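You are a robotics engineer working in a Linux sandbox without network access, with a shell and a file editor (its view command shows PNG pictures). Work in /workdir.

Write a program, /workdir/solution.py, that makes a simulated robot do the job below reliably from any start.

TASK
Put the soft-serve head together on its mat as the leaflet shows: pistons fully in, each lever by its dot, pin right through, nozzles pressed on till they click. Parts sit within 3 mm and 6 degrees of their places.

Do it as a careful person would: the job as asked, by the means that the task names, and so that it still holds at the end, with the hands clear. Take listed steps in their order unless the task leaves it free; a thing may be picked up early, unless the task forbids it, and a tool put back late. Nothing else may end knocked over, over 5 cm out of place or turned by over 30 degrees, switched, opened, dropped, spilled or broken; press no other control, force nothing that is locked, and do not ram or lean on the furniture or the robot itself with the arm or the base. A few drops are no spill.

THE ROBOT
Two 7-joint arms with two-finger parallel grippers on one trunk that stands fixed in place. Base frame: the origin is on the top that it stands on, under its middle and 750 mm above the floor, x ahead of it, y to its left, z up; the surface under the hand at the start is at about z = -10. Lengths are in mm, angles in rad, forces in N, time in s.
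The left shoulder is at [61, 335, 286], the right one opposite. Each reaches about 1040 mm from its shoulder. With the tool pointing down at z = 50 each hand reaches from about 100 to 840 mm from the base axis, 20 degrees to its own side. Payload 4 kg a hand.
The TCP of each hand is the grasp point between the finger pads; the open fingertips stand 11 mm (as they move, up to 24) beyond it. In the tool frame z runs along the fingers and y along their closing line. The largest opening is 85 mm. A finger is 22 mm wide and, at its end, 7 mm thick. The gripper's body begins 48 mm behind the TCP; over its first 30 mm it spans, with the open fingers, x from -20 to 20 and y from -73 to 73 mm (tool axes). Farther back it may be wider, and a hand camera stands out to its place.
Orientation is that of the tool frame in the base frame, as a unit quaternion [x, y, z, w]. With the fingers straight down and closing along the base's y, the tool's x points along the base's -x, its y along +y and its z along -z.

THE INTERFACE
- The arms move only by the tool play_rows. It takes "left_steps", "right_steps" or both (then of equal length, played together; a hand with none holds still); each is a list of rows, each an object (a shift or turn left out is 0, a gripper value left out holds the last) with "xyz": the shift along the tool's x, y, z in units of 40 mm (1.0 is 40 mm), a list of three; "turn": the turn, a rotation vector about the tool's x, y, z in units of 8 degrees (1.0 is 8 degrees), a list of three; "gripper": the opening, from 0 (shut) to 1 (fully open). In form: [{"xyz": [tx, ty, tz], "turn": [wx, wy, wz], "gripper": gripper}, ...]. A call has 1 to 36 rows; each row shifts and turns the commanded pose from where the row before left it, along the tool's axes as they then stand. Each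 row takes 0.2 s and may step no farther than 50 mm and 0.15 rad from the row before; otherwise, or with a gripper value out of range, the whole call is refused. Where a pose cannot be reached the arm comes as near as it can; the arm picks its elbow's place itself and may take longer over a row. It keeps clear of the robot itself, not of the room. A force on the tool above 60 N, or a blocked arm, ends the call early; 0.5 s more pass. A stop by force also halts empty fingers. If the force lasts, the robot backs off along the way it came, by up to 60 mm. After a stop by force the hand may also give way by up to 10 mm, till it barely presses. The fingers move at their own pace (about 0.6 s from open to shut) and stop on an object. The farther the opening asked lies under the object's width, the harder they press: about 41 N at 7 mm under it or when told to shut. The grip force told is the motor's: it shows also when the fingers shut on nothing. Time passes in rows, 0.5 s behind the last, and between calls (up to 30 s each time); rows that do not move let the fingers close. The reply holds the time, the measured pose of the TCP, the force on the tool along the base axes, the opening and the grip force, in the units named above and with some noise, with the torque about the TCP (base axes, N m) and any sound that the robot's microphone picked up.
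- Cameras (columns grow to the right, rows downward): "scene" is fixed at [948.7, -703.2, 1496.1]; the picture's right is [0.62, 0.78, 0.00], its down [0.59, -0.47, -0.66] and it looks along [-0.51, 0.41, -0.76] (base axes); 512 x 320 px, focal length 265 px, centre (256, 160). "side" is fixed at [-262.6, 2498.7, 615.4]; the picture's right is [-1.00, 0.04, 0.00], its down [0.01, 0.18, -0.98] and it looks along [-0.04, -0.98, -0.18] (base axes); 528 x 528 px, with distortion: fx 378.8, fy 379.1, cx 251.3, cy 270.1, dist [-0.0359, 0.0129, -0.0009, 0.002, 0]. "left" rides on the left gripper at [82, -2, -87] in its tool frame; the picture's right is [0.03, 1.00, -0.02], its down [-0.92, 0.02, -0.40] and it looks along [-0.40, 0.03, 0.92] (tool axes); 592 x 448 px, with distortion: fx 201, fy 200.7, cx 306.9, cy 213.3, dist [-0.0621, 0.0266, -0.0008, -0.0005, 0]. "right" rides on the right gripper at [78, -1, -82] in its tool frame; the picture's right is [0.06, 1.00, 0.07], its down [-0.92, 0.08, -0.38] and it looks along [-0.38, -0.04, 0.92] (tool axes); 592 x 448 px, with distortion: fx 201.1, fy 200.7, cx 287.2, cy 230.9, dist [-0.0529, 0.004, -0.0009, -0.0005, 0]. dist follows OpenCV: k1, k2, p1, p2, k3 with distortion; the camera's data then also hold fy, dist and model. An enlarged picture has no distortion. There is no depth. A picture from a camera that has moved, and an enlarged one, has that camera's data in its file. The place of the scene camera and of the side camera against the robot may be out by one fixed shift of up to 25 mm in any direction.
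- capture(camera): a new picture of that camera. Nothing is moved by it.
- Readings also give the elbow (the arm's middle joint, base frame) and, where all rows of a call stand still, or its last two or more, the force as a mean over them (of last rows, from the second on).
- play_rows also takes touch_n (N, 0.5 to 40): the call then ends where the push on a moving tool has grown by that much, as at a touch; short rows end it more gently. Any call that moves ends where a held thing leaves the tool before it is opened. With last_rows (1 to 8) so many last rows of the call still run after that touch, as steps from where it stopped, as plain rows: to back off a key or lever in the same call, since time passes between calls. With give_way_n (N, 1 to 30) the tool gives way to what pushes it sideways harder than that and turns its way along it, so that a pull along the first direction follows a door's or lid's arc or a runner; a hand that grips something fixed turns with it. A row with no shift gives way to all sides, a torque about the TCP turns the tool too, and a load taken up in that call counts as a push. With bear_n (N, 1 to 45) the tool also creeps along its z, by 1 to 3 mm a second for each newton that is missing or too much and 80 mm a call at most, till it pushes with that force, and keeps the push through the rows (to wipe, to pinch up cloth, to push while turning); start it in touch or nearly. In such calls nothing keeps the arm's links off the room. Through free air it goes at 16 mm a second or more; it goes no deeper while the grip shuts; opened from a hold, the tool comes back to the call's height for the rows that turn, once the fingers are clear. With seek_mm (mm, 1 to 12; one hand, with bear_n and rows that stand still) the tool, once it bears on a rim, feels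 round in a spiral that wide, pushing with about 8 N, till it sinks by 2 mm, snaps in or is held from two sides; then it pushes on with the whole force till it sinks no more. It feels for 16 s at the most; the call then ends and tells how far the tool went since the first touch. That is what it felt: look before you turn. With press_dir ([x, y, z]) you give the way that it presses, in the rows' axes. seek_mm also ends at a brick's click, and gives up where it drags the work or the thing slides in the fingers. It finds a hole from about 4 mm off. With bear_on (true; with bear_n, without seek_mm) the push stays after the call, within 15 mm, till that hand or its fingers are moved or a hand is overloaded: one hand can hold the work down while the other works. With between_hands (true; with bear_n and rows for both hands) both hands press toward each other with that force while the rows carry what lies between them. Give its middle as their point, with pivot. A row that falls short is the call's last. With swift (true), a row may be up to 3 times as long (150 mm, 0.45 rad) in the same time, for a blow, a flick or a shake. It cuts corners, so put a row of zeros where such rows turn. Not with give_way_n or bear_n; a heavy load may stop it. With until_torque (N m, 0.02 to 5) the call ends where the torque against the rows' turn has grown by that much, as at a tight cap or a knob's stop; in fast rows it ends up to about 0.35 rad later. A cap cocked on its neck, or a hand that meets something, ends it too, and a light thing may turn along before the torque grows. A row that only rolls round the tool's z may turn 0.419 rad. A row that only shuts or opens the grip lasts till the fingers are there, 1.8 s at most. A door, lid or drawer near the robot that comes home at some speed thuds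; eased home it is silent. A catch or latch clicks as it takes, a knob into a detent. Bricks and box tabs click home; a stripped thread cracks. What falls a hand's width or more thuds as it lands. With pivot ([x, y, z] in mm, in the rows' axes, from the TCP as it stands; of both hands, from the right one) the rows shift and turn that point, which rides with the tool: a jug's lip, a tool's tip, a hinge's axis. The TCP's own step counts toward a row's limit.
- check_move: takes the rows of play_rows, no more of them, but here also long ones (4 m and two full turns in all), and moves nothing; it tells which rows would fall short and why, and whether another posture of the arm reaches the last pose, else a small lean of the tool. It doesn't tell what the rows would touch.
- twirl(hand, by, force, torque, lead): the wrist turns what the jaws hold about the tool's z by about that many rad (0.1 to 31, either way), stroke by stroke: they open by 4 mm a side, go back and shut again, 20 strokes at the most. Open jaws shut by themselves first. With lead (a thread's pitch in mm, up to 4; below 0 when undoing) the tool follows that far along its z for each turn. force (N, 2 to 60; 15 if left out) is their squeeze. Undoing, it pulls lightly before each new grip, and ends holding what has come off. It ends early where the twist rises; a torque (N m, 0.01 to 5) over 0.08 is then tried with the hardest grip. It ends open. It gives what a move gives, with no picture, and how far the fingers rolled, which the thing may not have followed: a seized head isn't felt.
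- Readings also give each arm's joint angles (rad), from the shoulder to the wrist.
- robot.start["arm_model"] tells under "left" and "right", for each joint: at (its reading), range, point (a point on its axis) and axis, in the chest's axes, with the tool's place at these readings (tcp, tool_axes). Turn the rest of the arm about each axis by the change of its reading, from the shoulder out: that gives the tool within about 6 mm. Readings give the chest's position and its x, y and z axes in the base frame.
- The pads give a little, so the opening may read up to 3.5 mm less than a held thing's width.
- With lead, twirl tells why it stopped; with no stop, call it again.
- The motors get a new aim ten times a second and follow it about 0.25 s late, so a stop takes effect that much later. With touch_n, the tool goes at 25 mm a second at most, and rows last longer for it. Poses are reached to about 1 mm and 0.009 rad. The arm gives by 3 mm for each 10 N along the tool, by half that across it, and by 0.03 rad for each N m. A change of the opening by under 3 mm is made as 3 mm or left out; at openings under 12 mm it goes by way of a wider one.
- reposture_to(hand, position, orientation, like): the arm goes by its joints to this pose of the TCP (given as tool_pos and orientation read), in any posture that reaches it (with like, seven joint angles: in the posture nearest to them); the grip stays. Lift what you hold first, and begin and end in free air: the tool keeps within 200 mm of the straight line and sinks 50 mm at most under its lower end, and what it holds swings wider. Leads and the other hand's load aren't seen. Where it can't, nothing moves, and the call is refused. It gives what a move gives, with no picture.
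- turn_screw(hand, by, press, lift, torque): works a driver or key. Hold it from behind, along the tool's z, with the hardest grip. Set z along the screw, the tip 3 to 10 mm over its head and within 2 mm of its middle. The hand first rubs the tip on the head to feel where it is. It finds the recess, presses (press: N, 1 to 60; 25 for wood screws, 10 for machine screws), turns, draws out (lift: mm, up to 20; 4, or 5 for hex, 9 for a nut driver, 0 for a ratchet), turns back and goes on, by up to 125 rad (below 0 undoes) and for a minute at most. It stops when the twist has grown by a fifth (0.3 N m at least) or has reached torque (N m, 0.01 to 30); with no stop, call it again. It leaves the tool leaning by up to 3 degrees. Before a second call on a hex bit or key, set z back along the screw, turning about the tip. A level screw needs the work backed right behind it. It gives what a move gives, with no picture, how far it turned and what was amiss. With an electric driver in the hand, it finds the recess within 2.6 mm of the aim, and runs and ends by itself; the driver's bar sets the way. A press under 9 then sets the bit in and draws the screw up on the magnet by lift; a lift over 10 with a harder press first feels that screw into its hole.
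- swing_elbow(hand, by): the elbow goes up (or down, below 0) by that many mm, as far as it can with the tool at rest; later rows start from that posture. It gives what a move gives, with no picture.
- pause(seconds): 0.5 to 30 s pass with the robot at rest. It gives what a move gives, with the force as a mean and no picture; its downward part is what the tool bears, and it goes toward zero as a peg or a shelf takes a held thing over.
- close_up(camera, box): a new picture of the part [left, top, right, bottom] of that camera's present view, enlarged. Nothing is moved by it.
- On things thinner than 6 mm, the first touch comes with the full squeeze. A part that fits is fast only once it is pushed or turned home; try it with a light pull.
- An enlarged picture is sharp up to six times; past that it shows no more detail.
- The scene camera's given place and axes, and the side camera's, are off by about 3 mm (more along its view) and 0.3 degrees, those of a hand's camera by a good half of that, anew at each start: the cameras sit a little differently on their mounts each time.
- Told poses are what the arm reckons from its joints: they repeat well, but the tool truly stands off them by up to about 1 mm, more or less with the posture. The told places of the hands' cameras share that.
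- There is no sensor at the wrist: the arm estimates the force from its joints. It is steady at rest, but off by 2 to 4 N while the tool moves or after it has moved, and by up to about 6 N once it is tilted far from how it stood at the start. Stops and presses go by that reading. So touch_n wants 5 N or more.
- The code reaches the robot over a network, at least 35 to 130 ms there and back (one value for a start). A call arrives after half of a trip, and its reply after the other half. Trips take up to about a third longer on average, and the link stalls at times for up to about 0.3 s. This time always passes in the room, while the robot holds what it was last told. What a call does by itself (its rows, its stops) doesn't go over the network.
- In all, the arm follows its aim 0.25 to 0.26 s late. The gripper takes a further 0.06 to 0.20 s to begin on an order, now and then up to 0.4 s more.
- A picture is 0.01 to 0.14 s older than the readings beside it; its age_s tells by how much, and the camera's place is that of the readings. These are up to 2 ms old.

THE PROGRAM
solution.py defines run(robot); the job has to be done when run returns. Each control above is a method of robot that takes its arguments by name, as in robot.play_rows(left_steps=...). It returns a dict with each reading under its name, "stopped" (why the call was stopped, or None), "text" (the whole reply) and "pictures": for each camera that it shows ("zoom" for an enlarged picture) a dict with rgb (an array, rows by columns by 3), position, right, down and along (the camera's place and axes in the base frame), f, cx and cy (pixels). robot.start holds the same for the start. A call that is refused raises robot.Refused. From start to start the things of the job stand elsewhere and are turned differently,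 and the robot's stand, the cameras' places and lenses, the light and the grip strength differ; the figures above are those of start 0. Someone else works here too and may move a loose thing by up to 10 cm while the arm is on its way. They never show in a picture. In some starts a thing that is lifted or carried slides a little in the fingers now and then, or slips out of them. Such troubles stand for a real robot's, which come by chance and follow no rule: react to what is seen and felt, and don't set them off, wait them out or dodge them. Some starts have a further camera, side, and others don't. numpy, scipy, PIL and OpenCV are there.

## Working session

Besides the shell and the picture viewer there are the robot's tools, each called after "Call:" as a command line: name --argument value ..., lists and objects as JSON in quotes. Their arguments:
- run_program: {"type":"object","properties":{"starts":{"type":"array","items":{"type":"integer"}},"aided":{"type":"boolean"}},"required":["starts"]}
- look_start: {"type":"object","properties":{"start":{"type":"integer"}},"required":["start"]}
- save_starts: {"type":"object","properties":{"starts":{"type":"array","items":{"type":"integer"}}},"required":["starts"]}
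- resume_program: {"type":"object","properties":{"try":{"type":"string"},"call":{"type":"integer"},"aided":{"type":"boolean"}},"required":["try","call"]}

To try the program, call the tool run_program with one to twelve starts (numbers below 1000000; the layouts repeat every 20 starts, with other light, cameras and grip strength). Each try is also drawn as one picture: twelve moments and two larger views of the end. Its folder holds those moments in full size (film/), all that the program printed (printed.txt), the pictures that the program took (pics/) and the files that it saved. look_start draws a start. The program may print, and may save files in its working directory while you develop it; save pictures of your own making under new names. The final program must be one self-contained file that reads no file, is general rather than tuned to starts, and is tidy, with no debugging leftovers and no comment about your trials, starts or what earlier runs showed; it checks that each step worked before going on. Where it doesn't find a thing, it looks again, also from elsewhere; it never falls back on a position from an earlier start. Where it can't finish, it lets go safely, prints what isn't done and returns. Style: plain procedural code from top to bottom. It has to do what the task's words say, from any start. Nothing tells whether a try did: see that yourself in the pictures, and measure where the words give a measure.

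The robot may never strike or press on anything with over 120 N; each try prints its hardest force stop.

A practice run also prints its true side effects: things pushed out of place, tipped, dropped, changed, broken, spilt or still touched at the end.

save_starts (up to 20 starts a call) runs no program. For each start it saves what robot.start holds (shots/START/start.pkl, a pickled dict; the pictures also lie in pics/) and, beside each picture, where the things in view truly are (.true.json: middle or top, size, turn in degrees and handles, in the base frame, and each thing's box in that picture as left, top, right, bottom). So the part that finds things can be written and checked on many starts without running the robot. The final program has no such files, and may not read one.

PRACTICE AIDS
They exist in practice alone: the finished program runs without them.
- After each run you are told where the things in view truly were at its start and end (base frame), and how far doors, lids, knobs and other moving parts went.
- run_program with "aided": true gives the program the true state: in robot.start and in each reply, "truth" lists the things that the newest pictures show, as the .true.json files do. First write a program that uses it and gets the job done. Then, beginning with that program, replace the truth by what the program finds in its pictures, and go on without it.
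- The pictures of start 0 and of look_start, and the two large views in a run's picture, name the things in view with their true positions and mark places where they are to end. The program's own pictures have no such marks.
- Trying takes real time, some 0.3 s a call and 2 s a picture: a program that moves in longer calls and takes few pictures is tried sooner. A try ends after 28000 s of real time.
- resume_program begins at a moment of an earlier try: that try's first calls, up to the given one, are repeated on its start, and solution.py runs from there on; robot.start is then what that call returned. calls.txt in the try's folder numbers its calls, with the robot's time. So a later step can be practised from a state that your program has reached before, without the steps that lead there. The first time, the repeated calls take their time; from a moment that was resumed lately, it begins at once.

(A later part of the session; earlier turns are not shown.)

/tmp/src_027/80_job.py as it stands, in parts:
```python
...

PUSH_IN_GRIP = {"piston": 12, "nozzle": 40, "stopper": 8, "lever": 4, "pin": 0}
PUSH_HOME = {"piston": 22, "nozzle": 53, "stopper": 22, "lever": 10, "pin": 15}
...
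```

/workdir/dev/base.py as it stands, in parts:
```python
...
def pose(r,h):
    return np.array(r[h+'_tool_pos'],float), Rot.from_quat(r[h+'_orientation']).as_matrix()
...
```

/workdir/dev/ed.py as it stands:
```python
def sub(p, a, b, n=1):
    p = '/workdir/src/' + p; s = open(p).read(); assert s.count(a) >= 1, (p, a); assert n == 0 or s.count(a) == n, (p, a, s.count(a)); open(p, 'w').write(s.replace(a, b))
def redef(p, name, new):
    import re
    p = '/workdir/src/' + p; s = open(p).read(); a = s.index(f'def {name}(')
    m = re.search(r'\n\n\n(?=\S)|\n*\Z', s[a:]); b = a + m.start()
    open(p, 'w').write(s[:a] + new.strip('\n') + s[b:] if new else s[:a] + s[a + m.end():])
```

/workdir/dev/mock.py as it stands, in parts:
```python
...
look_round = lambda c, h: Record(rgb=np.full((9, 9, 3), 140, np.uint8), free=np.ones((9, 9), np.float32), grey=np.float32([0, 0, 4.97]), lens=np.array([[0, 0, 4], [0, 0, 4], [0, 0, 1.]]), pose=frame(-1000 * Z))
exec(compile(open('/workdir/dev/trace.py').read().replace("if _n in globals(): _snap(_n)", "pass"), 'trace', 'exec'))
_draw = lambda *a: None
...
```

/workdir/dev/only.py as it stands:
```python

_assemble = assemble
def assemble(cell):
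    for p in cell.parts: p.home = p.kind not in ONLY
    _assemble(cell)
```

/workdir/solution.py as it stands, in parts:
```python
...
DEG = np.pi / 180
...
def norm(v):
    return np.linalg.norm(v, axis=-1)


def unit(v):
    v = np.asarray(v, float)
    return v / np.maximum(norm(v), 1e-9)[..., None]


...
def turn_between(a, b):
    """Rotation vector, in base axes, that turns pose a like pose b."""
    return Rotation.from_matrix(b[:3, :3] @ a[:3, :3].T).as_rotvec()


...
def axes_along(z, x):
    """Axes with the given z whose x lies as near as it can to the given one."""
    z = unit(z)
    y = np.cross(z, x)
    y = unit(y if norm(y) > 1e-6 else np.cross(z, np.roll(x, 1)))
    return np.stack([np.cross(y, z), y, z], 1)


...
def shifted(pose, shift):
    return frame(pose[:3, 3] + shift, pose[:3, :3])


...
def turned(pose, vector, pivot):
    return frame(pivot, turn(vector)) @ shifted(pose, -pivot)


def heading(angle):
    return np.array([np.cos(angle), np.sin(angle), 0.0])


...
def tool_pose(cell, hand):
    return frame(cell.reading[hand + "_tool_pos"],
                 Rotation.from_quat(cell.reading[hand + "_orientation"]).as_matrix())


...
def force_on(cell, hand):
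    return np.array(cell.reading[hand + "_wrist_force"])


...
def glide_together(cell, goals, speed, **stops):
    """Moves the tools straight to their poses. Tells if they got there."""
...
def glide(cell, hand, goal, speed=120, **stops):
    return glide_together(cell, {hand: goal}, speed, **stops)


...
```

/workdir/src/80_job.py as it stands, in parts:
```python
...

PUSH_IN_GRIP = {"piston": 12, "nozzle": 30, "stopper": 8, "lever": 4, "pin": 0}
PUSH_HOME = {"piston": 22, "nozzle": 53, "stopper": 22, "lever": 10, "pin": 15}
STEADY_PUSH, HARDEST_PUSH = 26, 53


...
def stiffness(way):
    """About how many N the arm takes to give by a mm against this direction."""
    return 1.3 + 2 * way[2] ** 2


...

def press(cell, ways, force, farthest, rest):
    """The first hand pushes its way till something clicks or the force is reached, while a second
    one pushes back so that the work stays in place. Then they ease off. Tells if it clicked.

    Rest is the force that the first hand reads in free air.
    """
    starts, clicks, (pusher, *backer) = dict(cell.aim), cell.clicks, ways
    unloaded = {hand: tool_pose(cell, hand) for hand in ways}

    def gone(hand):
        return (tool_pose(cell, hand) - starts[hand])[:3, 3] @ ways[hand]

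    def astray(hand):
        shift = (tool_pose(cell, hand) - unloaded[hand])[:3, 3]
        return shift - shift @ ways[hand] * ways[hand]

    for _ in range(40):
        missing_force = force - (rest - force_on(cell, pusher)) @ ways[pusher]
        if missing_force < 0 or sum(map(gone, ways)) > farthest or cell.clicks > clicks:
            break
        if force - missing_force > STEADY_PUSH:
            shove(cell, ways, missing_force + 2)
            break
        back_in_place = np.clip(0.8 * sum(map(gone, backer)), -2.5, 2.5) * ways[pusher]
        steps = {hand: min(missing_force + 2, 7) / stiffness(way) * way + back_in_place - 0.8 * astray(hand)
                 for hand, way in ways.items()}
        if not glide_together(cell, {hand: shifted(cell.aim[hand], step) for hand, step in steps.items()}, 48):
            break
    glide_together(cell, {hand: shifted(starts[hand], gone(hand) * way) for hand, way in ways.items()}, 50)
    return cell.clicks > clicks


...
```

```bash
cd /workdir && grep -n "def best_push" -A32 src/60_planning.py; grep -n "def nozzle_shape" -A12 src/20_shapes.py; grep -n "STROKE" src/60_planning.py | head -3;  grep -n "def block_shape" -A22 src/20_shapes.py; sed -n 266,282p runs/030_start163/log.txt | cut -c1-170
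```

```text
207:def best_push(cell, hand, face, stroke=0, but=(), other_tools=(), other_gap=0):
208-    """The pose at which shut fingertips touch a face, to back it or to push it a stroke along its -z.
209-
210-    The other hand is to be at its given poses meanwhile.
211-    """
212-    touches, outward = [tool_on_axis(0, 0, 1, 0, 0, 0)], face[:3, 2]
213-    for angle, flip in itertools.product((25, 40, 55, 70, 82, 90, 105, 120), (1, -1)):
214-        overhang = 7 * np.tan(max(angle - 90, 0) * DEG)
215-        touches.append(tool_on_axis(overhang, angle, flip, -11 * flip, 5 * (angle >= 90), 0))
216-    tools = (face @ ROLLS[:, None] @ np.array(touches)).reshape(-1, 4, 4)
217-    way = [frame((2 - share * stroke) * outward) for share in (0, 0.5, 1)]
218-    costs = np.max([awkwardness(hand, poses) for poses in (advanced(tools, -HOVER), tools, way[-1] @ tools)], 0)
219-    joints = postures(hand, tools)[0]
220-    costs += np.maximum([wrist_lever(hand, q, outward) - 150 for q in joints], 0) / 50
221-    costs += 5 * np.maximum(tools[:, :3, 2] @ outward + 0.1, 0) + 0.3 * tools[:, :3, 0] @ outward
222-    costs += 0.1 * joint_travel(cell, hand, joints)
223-    points = surroundings(cell, but, near=face)
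224-    others = np.reshape([apply(pose, gripper_shape(round(other_gap)).skin) for pose in other_tools], (-1, 3))
225-    for tool in tools[np.argsort(costs)[:np.isfinite(costs).sum()]]:
226-        poses = [off_face(tool, outward)] + [move @ tool for move in way]
227-        if (all(clearance(cell, gripper_shape(0), pose, points, 6) > room for pose, room in zip(poses, (5, 1, 1, 1)))
228-                and all(clearance(cell, gripper_shape(0), pose, others, 16, floor=False) >= 16 for pose in poses)
229-                and all(arm_fits(cell, hand, pose, other) for pose in poses for other in [None, *other_tools])):
230-            return tool
231-    return None
232-
233-
234-def best_rake(cell, part):
235-    """The hand, the pose of its shut fingertips on top of a lying part, and the shift that draws it into the open."""
236-    skin, points = apply(part.pose, part.form.skin), surroundings(cell, [part], near=part.pose)
237-    top = skin[skin[:, 2] > skin[:, 2].max() - 1.5].mean(0)
238-    beside = points[points[:, 2] > skin[:, 2].min() + 3]
239-    ways = sorted(spokes(24), key=lambda way: -sum(
39:def nozzle_shape():
40-    """Its mouth has a chamfer, which only the body behind it can hide."""
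41-    body, behind = (lathe([(z, 15), (18, 15), (23, 9)]) for z in (0, 1.4))
42-    return join([shape(body.edges, body.walls, behind.hulls, body.skin),
43-                 circle((0, 0, 0), -Z, 12.8), circle((0, 0, 1.4), -Z, 11.3)])
44-
45-
46-def lever_board_shape():
47-    pieces = [box((-130, 130), (-110, 110), (0, 9.5), 3.5), box((-60, 60), (-95, -71), (9.5, 32))]
48-    for x in (-75, 0, 75):
49-        pieces += [box((x - 12, x + 12), (-28, -2), (9.5, 30)), box((x - 15, x + 15), (58, 77.5), (9.5, 14))]
50-        for side in (-1, 1):
51-            pieces += [box((x + 6.7 * side, x + 12 * side), (-28, -2), (30, 40)),
25:STROKE = {"piston": 66, "nozzle": 12, "stopper": 19.3, "lever": 20, "pin": 154}
76:    start = advanced(seats, STROKE[part.kind] * part.scale + STANDOFF) @ tools[..., None, :, :]
91:                 for out in np.linspace(short, STROKE[part.kind], 3) * part.scale for spare in (0, 12))
10:def block_shape():
11-    pieces = [box((-83, 83), (-36, 36), (0, 48), 3)]
12-    for side in (-1, 1):
13-        pieces.append(circle((26 * side, -15, 48), Z, 5.2))
14-        for inner, outer in ((6.6, 45.4), (58.6, 74.9)):
15-            pieces += [box((inner * side, outer * side), (18.2, 35.9), (48, 67.7)),
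16-                       circle((inner * side, 28, 59), -side * X, 3.6),
17-                       circle((outer * side, 28, 59), side * X, 3.6)]
18-    spout = lathe([(0, 11), (10, 11), (12, 9)])
19-    for x in STATIONS:
20-        pieces += [circle((x, -12, 48.1), Z, 7.5), circle((x, 36, 24), Y, 11.5),
21-                   circle((x, -48, 24), -Y, 6.5),
22-                   placed(spout, frame((x, -36, 24), axes_along(-Y, X)))]
23-    return join(pieces)
24-
25-
26-def lever_shape():
27-    return join([box((-5.8, 5.8), (-11.9, 15.9), (0.1, 21.9)), box((-5.8, 5.8), (16, 25.8), (7, 18.9)),
28-                 box((-5.8, 5.8), (18, 26), (-13, 7)), box((-4, 4), (20, 24), (-17, -16)),
29-                 circle((5.8, 4, 11), X, 4.2), circle((-5.8, 4, 11), -X, 4.2),
30-                 lathe([(22, 4), (33, 4), (33, 6.8), (37, 8.5), (71.2, 8.5), (75, 6)])])
31-
32-
 490.2 #307 c103 . .  follow piston False 0.67 [306, 307] 8 moved [-0.76 -6.88 -0.02] 0.0deg err[-0.08  1.43  0.18] seat[-0.14  0.02  0.58] tilt[-0.  0.]
 490.2 #307 c104 . .  follow piston False 0.21 [306, 307] 36 moved [ -3.69 -39.75  -0.02] 0.0deg err[-0.08  1.43  0.18] seat[-0.14  0.02  0.58] tilt[-0.  0.]
 490.2 #307 c104 . .  follow piston True 0.60 [306, 307] 1 moved [ 0.07  0.73 -0.06] 0.0deg err[-0.19  0.86  0.14] seat[0.   0.06 0.73] tilt[-0.  0.]
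 490.2 #307 c104 . .  follow piston False 0.59 [306, 307] 8 moved [-0.6  -6.74 -0.06] 0.0deg err[-0.19  0.86  0.14] seat[0.   0.06 0.73] tilt[-0.  0.]
 490.2 #307 c104 . .  follow piston False 0.22 [306, 307] 36 moved [ -3.53 -39.61  -0.06] 0.0deg err[-0.19  0.86  0.14] seat[0.   0.06 0.73] tilt[-0.  0.]
 490.2 #307 c104 . .  follow nozzle True 0.30 [306, 307] 1 moved [ 1.08 -1.57 -0.49] 0.8deg err[ 0.51  1.57 -0.29] seat[ 1.09 -0.38  1.47] tilt[ 0.6  -0.52]
 490.2 #307 c104 . .  follow nozzle True 0.35 [306, 307] 8 moved [ 1.93  5.49 -0.26] 1.0deg err[ 0.69  1.15 -0.06] seat[ 1.33 -0.08  1.86] tilt[ 0.51 -0.91]
 490.2 #307 c104 .  press_home  nozzle 
 490.2 #307 c104 . .  best_push  right <[537.8 116.5  23.8] z[-0.09 -1.    0.  ] x[ 1.   -0.09 -0.  ]> -> <[536.1  97.9  42.8] z[ 0.03  0.34 -0.94] x[0.08 0.94 0.34]>
 496.5 #309 c104 . .  brace  left nozzle [<[534.   74.9  89.8] z[ 0.03  0.34 -0.94] x[0.08 0.94 0.34]> <[536.1  97.9  42.8] z[ 0.03  0.34 -0.94] x[0.08 0.94 0.34]> <[536.
 496.5 #309 c105 . . .  best_push  left <[547.5 243.4  24.2] z[ 0.09  1.   -0.  ] x[0. 0. 1.]> -> <[549.2 262.   43.2] z[-0.03 -0.34 -0.94] x[-0.08 -0.94  0.34]>
 500.9 #312 c105 . . .  follow block True 0.71 [312] 1 moved [-0.82  1.18 -0.38] 0.1deg err[-0.9   1.69 -0.74] 
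 503.4 #315 c105 . .  follow block True 0.76 [315] 1 moved [-0.4  -2.61 -0.82] 0.1deg err[-1.3  -0.92 -1.18] 
 506.1 #317 c105 . .  glide right 16 9 True off [ 0.63 -2.33  0.03] F [-1.55 -6.07  4.4 ] oth [-0.48 -1.35  0.5 ] [524.3 144.5  42.4]
 506.1 #317 c105 . .  press  {'right': array([ 0.09,  1.  , -0.  ]), 'left': array([-0.09, -1.  ,  0.  ])} 53 9.00 [-0.7 -0.7  3.1] 
 506.9 #318 c105 . . .  glide right 48 True off [ 0.88 -6.38 -0.77] F [ -1.78 -10.2    6.3 ] oth [-0.74  3.75  1.4 ] [524.6 146.2  41.6]
 507.6 #319 c105 . . .  glide right 48 True off [  1.42 -11.6   -1.91] F [ -3.67 -18.01   5.9 ] oth [0.32 9.67 0.9 ] [524.9 147.   41.1]
```

```bash
cd /workdir && sed -n 1,110p src/10_geometry.py; grep -n "glide" dev/trace.py
```

```text
"""Puts the soft-serve head together: pistons, nozzles, stoppers, levers and pin.

Things are found by fitting the edges of their shapes to the hand cameras' pictures.
Lengths are in mm. A pose is a 4 x 4 matrix in the base frame.
"""
import collections
import functools
import itertools
from types import SimpleNamespace as Record

import cv2
import numpy as np
from scipy.spatial.transform import Rotation

X, Y, Z = np.eye(3)
DEG = np.pi / 180


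# ---------------------------------------------------------------- poses

def norm(v):
    return np.linalg.norm(v, axis=-1)


def unit(v):
    v = np.asarray(v, float)
    return v / np.maximum(norm(v), 1e-9)[..., None]


def dot(a, b):
    return (a * b).sum(-1)


def turn(vector):
    return Rotation.from_rotvec(vector).as_matrix()


def turn_between(a, b):
    """Rotation vector, in base axes, that turns pose a like pose b."""
    return Rotation.from_matrix(b[:3, :3] @ a[:3, :3].T).as_rotvec()


def frame(origin=(0, 0, 0), axes=np.eye(3)):
    pose = np.eye(4)
    pose[:3, :3], pose[:3, 3] = axes, origin
    return pose


def axes_along(z, x):
    """Axes with the given z whose x lies as near as it can to the given one."""
    z = unit(z)
    y = np.cross(z, x)
    y = unit(y if norm(y) > 1e-6 else np.cross(z, np.roll(x, 1)))
    return np.stack([np.cross(y, z), y, z], 1)


def inverse(pose):
    return frame(-pose[:3, :3].T @ pose[:3, 3], pose[:3, :3].T)


def apply(pose, points):
    return np.asarray(points, float) @ pose[:3, :3].T + pose[:3, 3]


def shifted(pose, shift):
    return frame(pose[:3, 3] + shift, pose[:3, :3])


def advanced(pose, distance):
    """The pose, or each of many, moved along its own z."""
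    return pose @ frame(distance * Z)


def turned(pose, vector, pivot):
    return frame(pivot, turn(vector)) @ shifted(pose, -pivot)


def heading(angle):
    return np.array([np.cos(angle), np.sin(angle), 0.0])


# ---------------------------------------------------------------- shapes

def shape(edges=(), walls=(), hulls=(), skin=()):
    """A shape is known by samples.

    edges: place, direction and the normals of the two faces that meet there.
    walls: centre, axis, radius and taper of round surfaces.
    hulls: the planes of convex pieces.  skin: points all over it.
    """
    hulls = list(hulls)
    return Record(edges=np.reshape(edges, (-1, 12)), walls=np.reshape(walls, (-1, 8)),
                  hulls=hulls, skin=np.reshape(skin, (-1, 3)),
                  planes=np.vstack(hulls + [np.zeros((0, 4))]),
                  firsts=np.cumsum([0] + [len(hull) for hull in hulls])[:-1])


def join(pieces):
    return shape(np.vstack([p.edges for p in pieces]), np.vstack([p.walls for p in pieces]),
                 [hull for p in pieces for hull in p.hulls], np.vstack([p.skin for p in pieces]))


def placed(form, pose, scale=1.0):
    """The shape scaled about its origin and then moved to a pose."""
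    axes, origin = pose[:3, :3], pose[:3, 3]
    edges = (form.edges.reshape(-1, 3) @ axes.T).reshape(-1, 12)
    edges[:, :3] = scale * edges[:, :3] + origin
    walls = np.c_[apply(pose, scale * form.walls[:, :3]), form.walls[:, 3:6] @ axes.T,
                  scale * form.walls[:, 6], form.walls[:, 7]]
    hulls = [np.c_[h[:, :3] @ axes.T, scale * h[:, 3] + h[:, :3] @ axes.T @ origin]
56:def _glide(r, cell, goals, *a, **k):
60:        LOG('glide', hand, *a, *k.values(), r, 'off', (tool_pose(cell, hand)[:3, 3] - goal[:3, 3]) @ A, 'F', force_on(cell, hand) @ A, 'oth', force_on(cell, OTHER[hand]) @ A,
78:_wrap('follow', False, _follow); _wrap('recognise', False, _recognise); _wrap('glide_together', False, _glide); _wrap('hand_view', False, _view); _wrap('new_cell', False, _cell)
```

```bash
cd /workdir && sed -n 54,64p dev/trace.py && cat > /tmp/e.py <<'EOF'
exec(open('/workdir/dev/ed.py').read())
sub('80_job.py','"nozzle": 30, "stopper": 8','"nozzle": 40, "stopper": 8')
sub('80_job.py','STEADY_PUSH, HARDEST_PUSH = 26, 53\n','FIRM_PUSH, HARDEST_PUSH = 35, 50\nLONGEST_LAG = 37.5\n')
sub('80_job.py','"nozzle": 53, "stopper": 22','"nozzle": 50, "stopper": 22')
redef('80_job.py','shove','''def lag_of(cell, hand):
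    """How far a pushing hand is held back from its aim. Much beyond the longest lag the arm counts as blocked."""
    return (cell.aim[hand] - tool_pose(cell, hand))[:3, 3]


def harder(cell, hand, way, force, unloaded):
    """The aim at which a hand pushes its way harder by that force, in line with its unloaded pose."""
    tool, lag = tool_pose(cell, hand), lag_of(cell, hand)
    onward = min(force / stiffness(way), LONGEST_LAG - norm(lag)) * unit(lag + 5 * way)
    shift = (tool - unloaded)[:3, 3]
    aim = shifted(cell.aim[hand], onward - 0.8 * (shift - shift @ way * way))
    return turned(aim, 0.8 * turn_between(tool, unloaded), aim[:3, 3])


def rock(cell, hand):
    """Sways a pushing hand in widening circles, to free a part that is cocked, till something clicks."""
    centre, across, clicks = cell.aim[hand], axes_along(lag_of(cell, hand), Z), cell.clicks
    for step in range(4, 22):
        if not glide(cell, hand, shifted(centre, across @ heading(step) * step / 4), 60) or cell.clicks > clicks:
            return
''')
redef('80_job.py','press','''def press(cell, ways, force, farthest, rest):
    """The first hand pushes its way till something clicks or the force is reached, while a second
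    one pushes back so that the work stays in place. Then they ease off. Tells if it clicked.

    Rest is the force that the first hand reads in free air.
    """
    starts, clicks, (pusher, *backer) = dict(cell.aim), cell.clicks, ways
    unloaded = {hand: tool_pose(cell, hand) for hand in ways}

    def gone(hand):
        return (tool_pose(cell, hand) - starts[hand])[:3, 3] @ ways[hand]

    for _ in range(40):
        missing_force = force - (rest - force_on(cell, pusher)) @ ways[pusher]
        if sum(map(gone, ways)) > farthest or cell.clicks > clicks:
            break
        if missing_force < 0 or norm(lag_of(cell, pusher)) > LONGEST_LAG - 1.5:
            if force > FIRM_PUSH:
                rock(cell, pusher)
            break
        back_in_place = np.clip(0.8 * sum(map(gone, backer)), -2.5, 2.5) * ways[pusher]
        aims = {hand: harder(cell, hand, way, min(missing_force + 2, 7) + stiffness(way) * back_in_place @ way,
                             unloaded[hand]) for hand, way in ways.items()}
        if not glide_together(cell, aims, 60):
            break
    glide_together(cell, {hand: shifted(starts[hand], gone(hand) * way) for hand, way in ways.items()}, 50)
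    return cell.clicks > clicks
''')
s=open('/workdir/dev/trace.py').read()
s=s.replace("'F', force_on(cell, hand) @ A, 'oth'","'rot', turn_between(goal, tool_pose(cell, hand)) @ A / DEG, 'F', force_on(cell, hand) @ A, 'oth'")
open('/workdir/dev/trace.py','w').write(s)
EOF
python /tmp/e.py && (cat src/*.py dev/trace.py dev/only.py; echo "ONLY = ('piston','nozzle')"; echo "PUSH_IN_GRIP['nozzle'] = 14") > solution.py && python -c "import ast;ast.parse(open('solution.py').read())"
```

```text
    LOG('recognise', name_of(t), f'{min(_S.sc)*100:.0f}%', [s.view.n for s in ss], _fmt(t.pose), _terr(t)); _draw('r', [s.view for s in ss], t)
_S.sc = collections.deque([0], 2); _wrap('edge_score', False, lambda r, *a: _S.sc.append(r))
def _glide(r, cell, goals, *a, **k):
    hand, goal = next(iter(goals.items()))
    if k or not r or (a and a[0] in (16, 25, 50, 10, 12, 14, 20, 48)):
        A = cell.block.pose[:3, :3] if cell.block.pose is not None else np.eye(3)
        LOG('glide', hand, *a, *k.values(), r, 'off', (tool_pose(cell, hand)[:3, 3] - goal[:3, 3]) @ A, 'F', force_on(cell, hand) @ A, 'oth', force_on(cell, OTHER[hand]) @ A,
            _rel(cell, cell.held[hand]) if cell.held[hand] else (tool_pose(cell, hand)[:3, 3] @ A).round(1))
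def _view(v, *a): v.n = _S.n
def _cell(c, robot): _S.cell = c; c.robot = _Robot(robot)
class _Robot:
```

Call:
run_program --starts '[163,116,112,149]' --aided true

```text
start 163: the program ran to its end; ended at 519 s after 331 calls; force stops 0; side effects: none; picture: runs/031_start163/film.png
truly, at the start (base frame, mm): piston middle [705.0, 426.0, 22.0], turned 155.0 degrees; piston middle [635.0, 459.0, 22.0], turned 155.0 degrees; piston middle [566.0, 491.0, 22.0], turned 155.0 degrees; pivot pin middle [680.0, 559.0, 22.0], turned -115.0 degrees; brown lever middle [492.0, -128.0, 13.0], turned 53.0 degrees; yellow lever middle [697.0, -217.0, 10.0], turned 33.0 degrees; pink lever middle [620.0, -91.0, 55.0], turned -13.0 degrees; air bleed stopper middle [745.0, -196.0, 12.0], turned -76.0 degrees; air bleed stopper middle [480.0, -200.0, 12.0], turned -67.0 degrees; star nozzle middle [708.0, -33.0, 24.0], turned -89.0 degrees; star nozzle middle [633.0, -17.0, 24.0], turned -13.0 degrees; star nozzle middle [559.0, 0.0, 24.0], turned -73.0 degrees; soft-serve head leaflet middle [312.0, 195.0, 127.0], turned 84.0 degrees; lever drying board middle [622.0, -83.0, 15.0], turned 77.0 degrees; dispenser block middle [591.0, 168.0, 35.0], turned -3.0 degrees; rubber bar mat middle [592.0, 188.0, -2.0], turned 87.0 degrees
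truly, at the end (base frame, mm): piston middle [648.0, 190.0, 24.0], turned -3.0 degrees; piston middle [595.0, 193.0, 24.0], turned -3.0 degrees; piston middle [543.0, 196.0, 24.0], turned -3.0 degrees; pivot pin middle [680.0, 559.0, 22.0], turned -115.0 degrees; brown lever middle [492.0, -128.0, 13.0], turned 53.0 degrees; yellow lever middle [697.0, -217.0, 10.0], turned 33.0 degrees; pink lever middle [620.0, -91.0, 55.0], turned -13.0 degrees; air bleed stopper middle [745.0, -196.0, 12.0], turned -76.0 degrees; air bleed stopper middle [480.0, -200.0, 12.0], turned -67.0 degrees; star nozzle middle [539.0, 130.0, 25.0], turned -3.0 degrees; star nozzle middle [645.0, 125.0, 25.0], turned -3.0 degrees; star nozzle middle [592.0, 127.0, 25.0], turned -3.0 degrees; piston drying board middle [650.0, 491.0, 9.0], turned 65.0 degrees; dispenser block middle [594.0, 170.0, 35.0], turned -3.0 degrees; rubber bar mat middle [593.0, 190.0, -2.0], turned 87.0 degrees; soft-serve head leaflet middle [312.0, 195.0, 127.0], turned 84.0 degrees
The head is put together.

start 116: the program ran to its end; ended at 548 s after 337 calls; force stops 0; side effects: none; picture: runs/031_start116/film.png
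truly, at the start (base frame, mm): piston middle [703.0, 470.0, 17.0], turned -153.0 degrees; piston middle [637.0, 436.0, 17.0], turned -153.0 degrees; piston middle [572.0, 403.0, 17.0], turned -153.0 degrees; pivot pin middle [587.0, 529.0, 17.0], turned -63.0 degrees; brown lever middle [492.0, -127.0, 8.0], turned 62.0 degrees; yellow lever middle [714.0, -179.0, 8.0], turned -89.0 degrees; pink lever middle [615.0, -99.0, 49.0], turned -10.0 degrees; air bleed stopper middle [665.0, -74.0, 18.0], turned -95.0 degrees; air bleed stopper middle [570.0, -208.0, 8.0], turned 24.0 degrees; star nozzle middle [704.0, -41.0, 19.0], turned 71.0 degrees; star nozzle middle [632.0, -28.0, 19.0], turned 75.0 degrees; star nozzle middle [558.0, -15.0, 19.0], turned -12.0 degrees; soft-serve head leaflet middle [300.0, 88.0, 123.0], turned 92.0 degrees; lever drying board middle [617.0, -91.0, 10.0], turned 80.0 degrees; dispenser block middle [592.0, 154.0, 30.0], turned -6.0 degrees; piston drying board middle [621.0, 466.0, 5.0], turned 117.0 degrees
truly, at the end (base frame, mm): piston middle [596.0, 184.0, 19.0], turned -5.0 degrees; piston middle [546.0, 188.0, 19.0], turned -5.0 degrees; piston middle [647.0, 180.0, 19.0], turned -5.0 degrees; pivot pin middle [588.0, 529.0, 17.0], turned -62.0 degrees; brown lever middle [492.0, -127.0, 8.0], turned 62.0 degrees; yellow lever middle [714.0, -180.0, 8.0], turned -89.0 degrees; pink lever middle [615.0, -99.0, 49.0], turned -10.0 degrees; air bleed stopper middle [665.0, -74.0, 18.0], turned -95.0 degrees; air bleed stopper middle [570.0, -208.0, 8.0], turned 24.0 degrees; star nozzle middle [540.0, 125.0, 20.0], turned -5.0 degrees; star nozzle middle [642.0, 117.0, 20.0], turned -5.0 degrees; star nozzle middle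 [591.0, 121.0, 20.0], turned -5.0 degrees; piston drying board middle [622.0, 467.0, 5.0], turned 118.0 degrees; dispenser block middle [595.0, 162.0, 30.0], turned -5.0 degrees; rubber bar mat middle [594.0, 173.0, -7.0], turned 84.0 degrees
The head is put together.

start 112: the program ran to its end; ended at 595 s after 387 calls; force stops 0; side effects: none; picture: runs/031_start112/film.png
truly, at the start (base frame, mm): piston middle [646.0, 112.0, 22.0], turned -4.0 degrees; piston middle [570.0, 118.0, 22.0], turned -4.0 degrees; piston middle [493.0, 124.0, 22.0], turned -3.0 degrees; pivot pin middle [578.0, 229.0, 22.0], turned -94.0 degrees; brown lever middle [448.0, -436.0, 10.0], turned 7.0 degrees; yellow lever middle [673.0, -491.0, 13.0], turned 177.0 degrees; pink lever middle [552.0, -448.0, 13.0], turned 93.0 degrees; air bleed stopper middle [707.0, -404.0, 23.0], turned 131.0 degrees; air bleed stopper middle [664.0, -453.0, 23.0], turned -147.0 degrees; star nozzle middle [665.0, -336.0, 24.0], turned -58.0 degrees; star nozzle middle [588.0, -329.0, 24.0], turned -5.0 degrees; star nozzle middle [518.0, -315.0, 24.0], turned -107.0 degrees; piston drying board middle [573.0, 154.0, 10.0], turned 86.0 degrees; dispenser block middle [553.0, -138.0, 36.0], turned -2.0 degrees; soft-serve head leaflet middle [283.0, -121.0, 127.0], turned 84.0 degrees; lever drying board middle [585.0, -396.0, 15.0], turned 85.0 degrees
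truly, at the end (base frame, mm): piston middle [558.0, -114.0, 25.0], turned -6.0 degrees; piston middle [505.0, -109.0, 25.0], turned -6.0 degrees; piston middle [612.0, -120.0, 25.0], turned -6.0 degrees; pivot pin middle [578.0, 229.0, 22.0], turned -94.0 degrees; brown lever middle [448.0, -436.0, 10.0], turned 7.0 degrees; yellow lever middle [673.0, -491.0, 13.0], turned 177.0 degrees; pink lever middle [552.0, -448.0, 13.0], turned 93.0 degrees; air bleed stopper middle [707.0, -404.0, 23.0], turned 131.0 degrees; air bleed stopper middle [664.0, -453.0, 23.0], turned -147.0 degrees; star nozzle middle [499.0, -175.0, 25.0], turned -6.0 degrees; star nozzle middle [552.0, -180.0, 25.0], turned -6.0 degrees; star nozzle middle [605.0, -186.0, 25.0], turned -6.0 degrees; lever drying board middle [585.0, -396.0, 15.0], turned 85.0 degrees; tea cup middle [108.0, 651.0, 210.0], turned 118.0 degrees; piston drying board middle [573.0, 154.0, 10.0], turned 86.0 degrees; dispenser block middle [556.0, -138.0, 36.0], turned -6.0 degrees
The head is put together.

start 149: the program ran to its end; ended at 1743 s after 1054 calls; force stops 0; side effects: head piston on the floor; picture: runs/031_start149/film.png
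truly, at the start (base frame, mm): piston middle [652.0, 182.0, 22.0], turned 161.0 degrees; piston middle [579.0, 207.0, 22.0], turned 161.0 degrees; piston middle [506.0, 233.0, 22.0], turned 161.0 degrees; pivot pin middle [614.0, 312.0, 22.0], turned -109.0 degrees; brown lever middle [567.0, -395.0, 13.0], turned -156.0 degrees; yellow lever middle [712.0, -401.0, 24.0], turned -157.0 degrees; pink lever middle [627.0, -353.0, 20.0], turned 13.0 degrees; air bleed stopper middle [502.0, -429.0, 23.0], turned 160.0 degrees; air bleed stopper middle [648.0, -368.0, 23.0], turned 173.0 degrees; star nozzle middle [656.0, -288.0, 24.0], turned -117.0 degrees; star nozzle middle [579.0, -303.0, 24.0], turned 10.0 degrees; star nozzle middle [503.0, -317.0, 24.0], turned 2.0 degrees; soft-serve head leaflet middle [273.0, -111.0, 127.0], turned 97.0 degrees; dispenser block middle [553.0, -97.0, 36.0], turned 3.0 degrees; rubber bar mat middle [552.0, -76.0, -3.0], turned 93.0 degrees; piston drying board middle [590.0, 241.0, 9.0], turned 71.0 degrees
truly, at the end (base frame, mm): piston middle [1176.0, -193.0, -734.0], turned 176.0 degrees; piston middle [498.0, -76.0, 24.0], turned 3.0 degrees; piston middle [552.0, -74.0, 24.0], turned 3.0 degrees; pivot pin middle [614.0, 312.0, 22.0], turned -109.0 degrees; brown lever middle [567.0, -395.0, 13.0], turned -156.0 degrees; yellow lever middle [712.0, -401.0, 24.0], turned -157.0 degrees; pink lever middle [627.0, -353.0, 20.0], turned 13.0 degrees; air bleed stopper middle [502.0, -429.0, 23.0], turned 160.0 degrees; air bleed stopper middle [648.0, -368.0, 23.0], turned 173.0 degrees; star nozzle middle [656.0, -288.0, 24.0], turned -117.0 degrees; star nozzle middle [579.0, -303.0, 24.0], turned 10.0 degrees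; star nozzle middle [503.0, -317.0, 24.0], turned 2.0 degrees; lever drying board middle [594.0, -369.0, 15.0], turned 100.0 degrees; piston drying board middle [590.0, 241.0, 9.0], turned 71.0 degrees
truly, parts that move: brown cake box right lid wing turns from 90 (shut) to 0 (open) degrees: 0 at the start, 0 to 0 on the way, 0 at the end
the piston slipped out of the fingers
the piston is not to be seen
the piston is not to be seen
the piston is not to be seen
the piston is not to be seen
the piston is not to be seen
the piston is not to be seen
the piston is not to be seen
the piston is not to be seen
the piston is not to be seen
the piston is not to be seen
the piston is not to be seen
Not done: piston, nozzle, nozzle, nozzle
```

```bash
cd /workdir && for s in 163 116 112; do echo == $s; grep -E "press  |press ->|TEXT|rock" runs/031_start$s/log.txt | grep -v "changed by as much" | cut -c1-150 | tail -22; done; grep -n "left the tool" -B14 -A8 runs/031_start149/log.txt | cut -c1-230
```

```text
== 163
 188.4 #83 c100 . .  press  {'left': array([-0.05, -1.  , -0.  ]), 'right': array([0.05, 1.  , 0.  ])} 12 5.09 [ 0.7 -0.3 -0.1] 
 191.1 #86 c100 . .  press -> False
 248.5 #116 c105 . .  press  {'left': array([-0.06, -1.  ,  0.  ]), 'right': array([ 0.06,  1.  , -0.  ])} 12 4.02 [ 1.5 -0.7  0.5] 
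 250.9 #119 c105 . .  press -> False
 301.0 #149 c109 . .  press  {'left': array([-0.06, -1.  ,  0.  ]), 'right': array([ 0.06,  1.  , -0.  ])} 12 3.98 [ 0.3  0.8 -0.1] 
 304.5 #153 c109 . .  press -> False
 342.5 #181 c111 . .  press  {'right': array([ 0.05,  1.  , -0.  ]), 'left': array([-0.05, -1.  ,  0.  ])} 14 10.34 [-0.4 -0.9  1.9] 
 345.8 #185 c111 . .  press -> False
 362.3 #200 c112 . .  press  {'right': array([ 0.05,  1.  , -0.  ]), 'left': array([-0.05, -1.  ,  0.  ])} 50 9.00 [-0.5  1.9  0.5] 
 364.6 #204 c112 . . . .  TEXT play_rows heard: snap
 366.6 #205 c112 . .  press -> True
 403.3 #236 c113 . .  press  {'right': array([ 0.05,  1.  , -0.  ]), 'left': array([-0.05, -1.  ,  0.  ])} 14 12.40 [-2.2  0.5  2.1] 
 406.6 #240 c113 . .  press -> False
 424.0 #255 c114 . .  press  {'right': array([ 0.05,  1.  , -0.  ]), 'left': array([-0.05, -1.  ,  0.  ])} 50 9.00 [-0.9  0.   0.8] 
 427.9 #261 c114 . . . .  TEXT play_rows heard: snap
 430.0 #262 c114 . .  press -> True
 465.7 #293 c117 . .  press  {'right': array([ 0.06,  1.  , -0.  ]), 'left': array([-0.06, -1.  ,  0.  ])} 14 10.33 [ 0.2 -0.6  0.3] 
 469.0 #297 c117 . .  press -> False
 494.7 #312 c118 . .  press  {'right': array([ 0.05,  1.  , -0.  ]), 'left': array([-0.05, -1.  ,  0.  ])} 50 9.00 [-0.2  0.1  1.9] 
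 497.7 #317 c118 . . . .  TEXT play_rows heard: snap
 499.6 #318 c118 . .  press -> True
== 116
 194.4 #85 c96 . .  press  {'left': array([-0.1 , -0.99,  0.  ]), 'right': array([ 0.1 ,  0.99, -0.  ])} 12 4.22 [1.5 0.4 0.1] 
 197.2 #88 c96 . .  press -> False
 251.6 #118 c100 . .  press  {'left': array([-0.1, -1. ,  0. ]), 'right': array([ 0.1,  1. , -0. ])} 12 5.33 [ 1.   0.  -0.5] 
 254.3 #121 c100 . .  press -> False
 309.4 #151 c103 . .  press  {'left': array([-0.1, -1. ,  0. ]), 'right': array([ 0.1,  1. , -0. ])} 12 4.24 [ 1.  -1.1 -0.7] 
 312.0 #154 c103 . .  press -> False
 351.2 #182 c104 . .  press  {'right': array([ 0.1,  1. , -0. ]), 'left': array([-0.1, -1. ,  0. ])} 14 8.79 [-2.  -1.3 -0.8] 
 355.1 #187 c104 . .  press -> False
 379.6 #202 c105 . .  press  {'right': array([ 0.11,  0.99, -0.  ]), 'left': array([-0.11, -0.99,  0.  ])} 50 9.00 [ 0.2 -2.4 -0.1] 
 382.7 #207 c105 . . . .  TEXT play_rows heard: snap
 384.8 #208 c105 . .  press -> True
 422.4 #239 c107 . .  press  {'right': array([ 0.11,  0.99, -0.  ]), 'left': array([-0.11, -0.99,  0.  ])} 14 7.49 [-1.3 -1.1 -0.1] 
 425.7 #243 c107 . .  press -> False
 443.5 #259 c108 . .  press  {'right': array([ 0.1,  1. , -0. ]), 'left': array([-0.1, -1. ,  0. ])} 50 9.00 [-0.2 -0.8  0.4] 
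 448.1 #266 c108 . . . .  TEXT play_rows heard: snap
 450.2 #267 c108 . .  press -> True
 491.2 #298 c113 . .  press  {'right': array([ 0.1,  1. , -0. ]), 'left': array([-0.1, -1. ,  0. ])} 14 7.87 [-0.6 -1.5  0.5] 
 494.4 #302 c113 . .  press -> False
 520.0 #317 c113 . .  press  {'right': array([ 0.08,  1.  , -0.  ]), 'left': array([-0.08, -1.  ,  0.  ])} 50 9.00 [-0.1 -1.9  0.7] 
 523.7 #323 c113 . . . .  TEXT play_rows heard: snap
 526.0 #324 c113 . .  press -> True
== 112
 196.5 #96 c97 . .  press -> False
 247.8 #134 c99 . .  press  {'left': array([-0.02, -1.  ,  0.  ]), 'right': array([ 0.02,  1.  , -0.  ])} 12 4.65 [-0.2  2.2 -0.8] 
 251.4 #138 c99 . .  press -> False
 288.9 #172 c101 . .  press  {'left': array([-0.03, -1.  ,  0.  ]), 'right': array([ 0.03,  1.  , -0.  ])} 12 6.66 [-0.2  0.5 -0.6] 
 292.7 #176 c101 . .  press -> False
 309.4 #191 c102 . .  press  {'left': array([-0.03, -1.  ,  0.  ]), 'right': array([ 0.03,  1.  , -0.  ])} 22 9.00 [-0.2  0.5 -0.9] 
 313.8 #196 c102 . .  press -> False
 364.9 #228 c106 . .  press  {'right': array([ 0.04,  1.  , -0.  ]), 'left': array([-0.04, -1.  ,  0.  ])} 14 9.01 [ 5.1 -2.4  0.2] 
 368.3 #232 c106 . .  press -> False
 393.8 #247 c107 . .  press  {'right': array([ 0.05,  1.  , -0.  ]), 'left': array([-0.05, -1.  ,  0.  ])} 50 9.00 [2.8 0.2 2.8] 
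 397.2 #252 c107 . . . .  TEXT play_rows heard: snap
 399.3 #253 c107 . .  press -> True
 437.6 #285 c109 . .  press  {'right': array([ 0.07,  1.  , -0.  ]), 'left': array([-0.07, -1.  ,  0.  ])} 14 11.92 [ 3.1 -1.2  2.3] 
 441.2 #289 c109 . .  press -> False
 470.0 #310 c111 . .  press  {'right': array([ 0.08,  1.  , -0.  ]), 'left': array([-0.08, -1.  ,  0.  ])} 50 9.00 [1.5 0.1 3.7] 
 474.2 #316 c111 . . . .  TEXT play_rows heard: snap
 476.5 #317 c111 . .  press -> True
 535.6 #348 c113 . .  press  {'right': array([ 0.09,  1.  , -0.  ]), 'left': array([-0.09, -1.  ,  0.  ])} 14 11.33 [ 1.7 -1.4  0.8] 
 539.8 #353 c113 . .  press -> False
 563.7 #368 c114 . .  press  {'right': array([ 0.08,  1.  , -0.  ]), 'left': array([-0.08, -1.  ,  0.  ])} 50 9.00 [ 0.9 -1.3  2. ] 
 567.7 #374 c114 . . . .  TEXT play_rows heard: snap
 569.9 #375 c114 . .  press -> True
88- 248.7 #125 c98 . .  follow block True 0.80 [125] 1 moved [-0.06 -0.32 -0.42] 0.2deg err[ 0.94  0.2  -0.49] 
89- 248.7 #125 c98 . .  follow piston True 0.64 [125] 1 moved [ 0.04 -0.34 -0.  ] 0.0deg err[ 0.73 -0.39  1.32] seat[ 0.02  0.   -0.34] tilt[0. 0.]
90- 248.7 #125 c98 . .  follow piston False 0.64 [125] 8 moved [ 0.43 -7.83 -0.  ] 0.0deg err[ 0.73 -0.39  1.32] seat[ 0.02  0.   -0.34] tilt[0. 0.]
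91- 248.7 #125 c99 . .  follow piston False 0.22 [125] 35 moved [  2.09 -39.28  -0.  ] 0.0deg err[ 0.73 -0.39  1.32] seat[ 0.02  0.   -0.34] tilt[0. 0.]
92- 248.7 #125 c99  fit_part  piston 
93- 248.7 #125 c99 .  pick_up  piston 
94- 248.7 #125 c100 . .  best_pick  piston -> {hand=left tool=<[ 20.6   0.  103.7] z[-0.97  0.   -0.26] x[ 0.26  0.   -0.97]> width=22.74 opening=38.74}
95- 260.1 #128 c100 . .  follow piston True 0.79 [128] 9 moved [-0.15 -0.93 -0.2 ] 0.0deg err[ 0.43 -1.17  0.1 ] 
96- 263.9 #131 c100 . . .  glide left 25 10 True off [ 0.03  0.63 -0.48] rot [0.2  0.18 0.16] F [-2.47 -1.27  1.5 ] oth [-0.63  1.34 -1.3 ] [640.1  95.8  42.1]
97- 264.9 #132 c100 . .  close_on  left piston -> True
98- 264.9 #132 c100 . .  grab left 22.4
99- 266.2 #133 c100 .  pick_up -> left
100- 266.2 #134 c100 .  follow piston True 0.73 [134] 1 moved [-0.15  0.42 -0.47] 0.1deg err[ 0.4   0.05 -0.01] 
101- 266.2 #134 c100 .  insert  left piston {rolls=[<[0. 0. 0.] z[0. 0. 1.] x[-0. -1.  0.]> <[0. 0. 0.] z[0. 0. 1.] x[-0.26 -0.97  0.  ]> <[0. 0. 0.] z[0. 0. 1.] x[-0.5  -0.87  0.  ]>] short=0.00} 
102: 267.7 #136 c100 . .  TEXT reposture_to heard: thud / stopped (left hand): the held thing left the tool; the commanded pose is now the measured one
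103- 270.8 #136 c100 . .  LOSE the piston slipped out of the fingers
104- 270.8 #136 c100  withdraw  
105- 270.8 #136 c100  fit_part  piston 
106- 270.8 #136 c100 .  find_again  piston 
107- 270.8 #137 c100 . . .  TEXT reposture_to heard: thud, thud, thud
108- 275.2 #137 c100 . .  stand_aside  left -> True
109- 278.2 #138 c100 . .  stand_aside  right -> True
110- 278.2 #138 c100 . .  search  [piston] [658.   159.09 112.69] 
```

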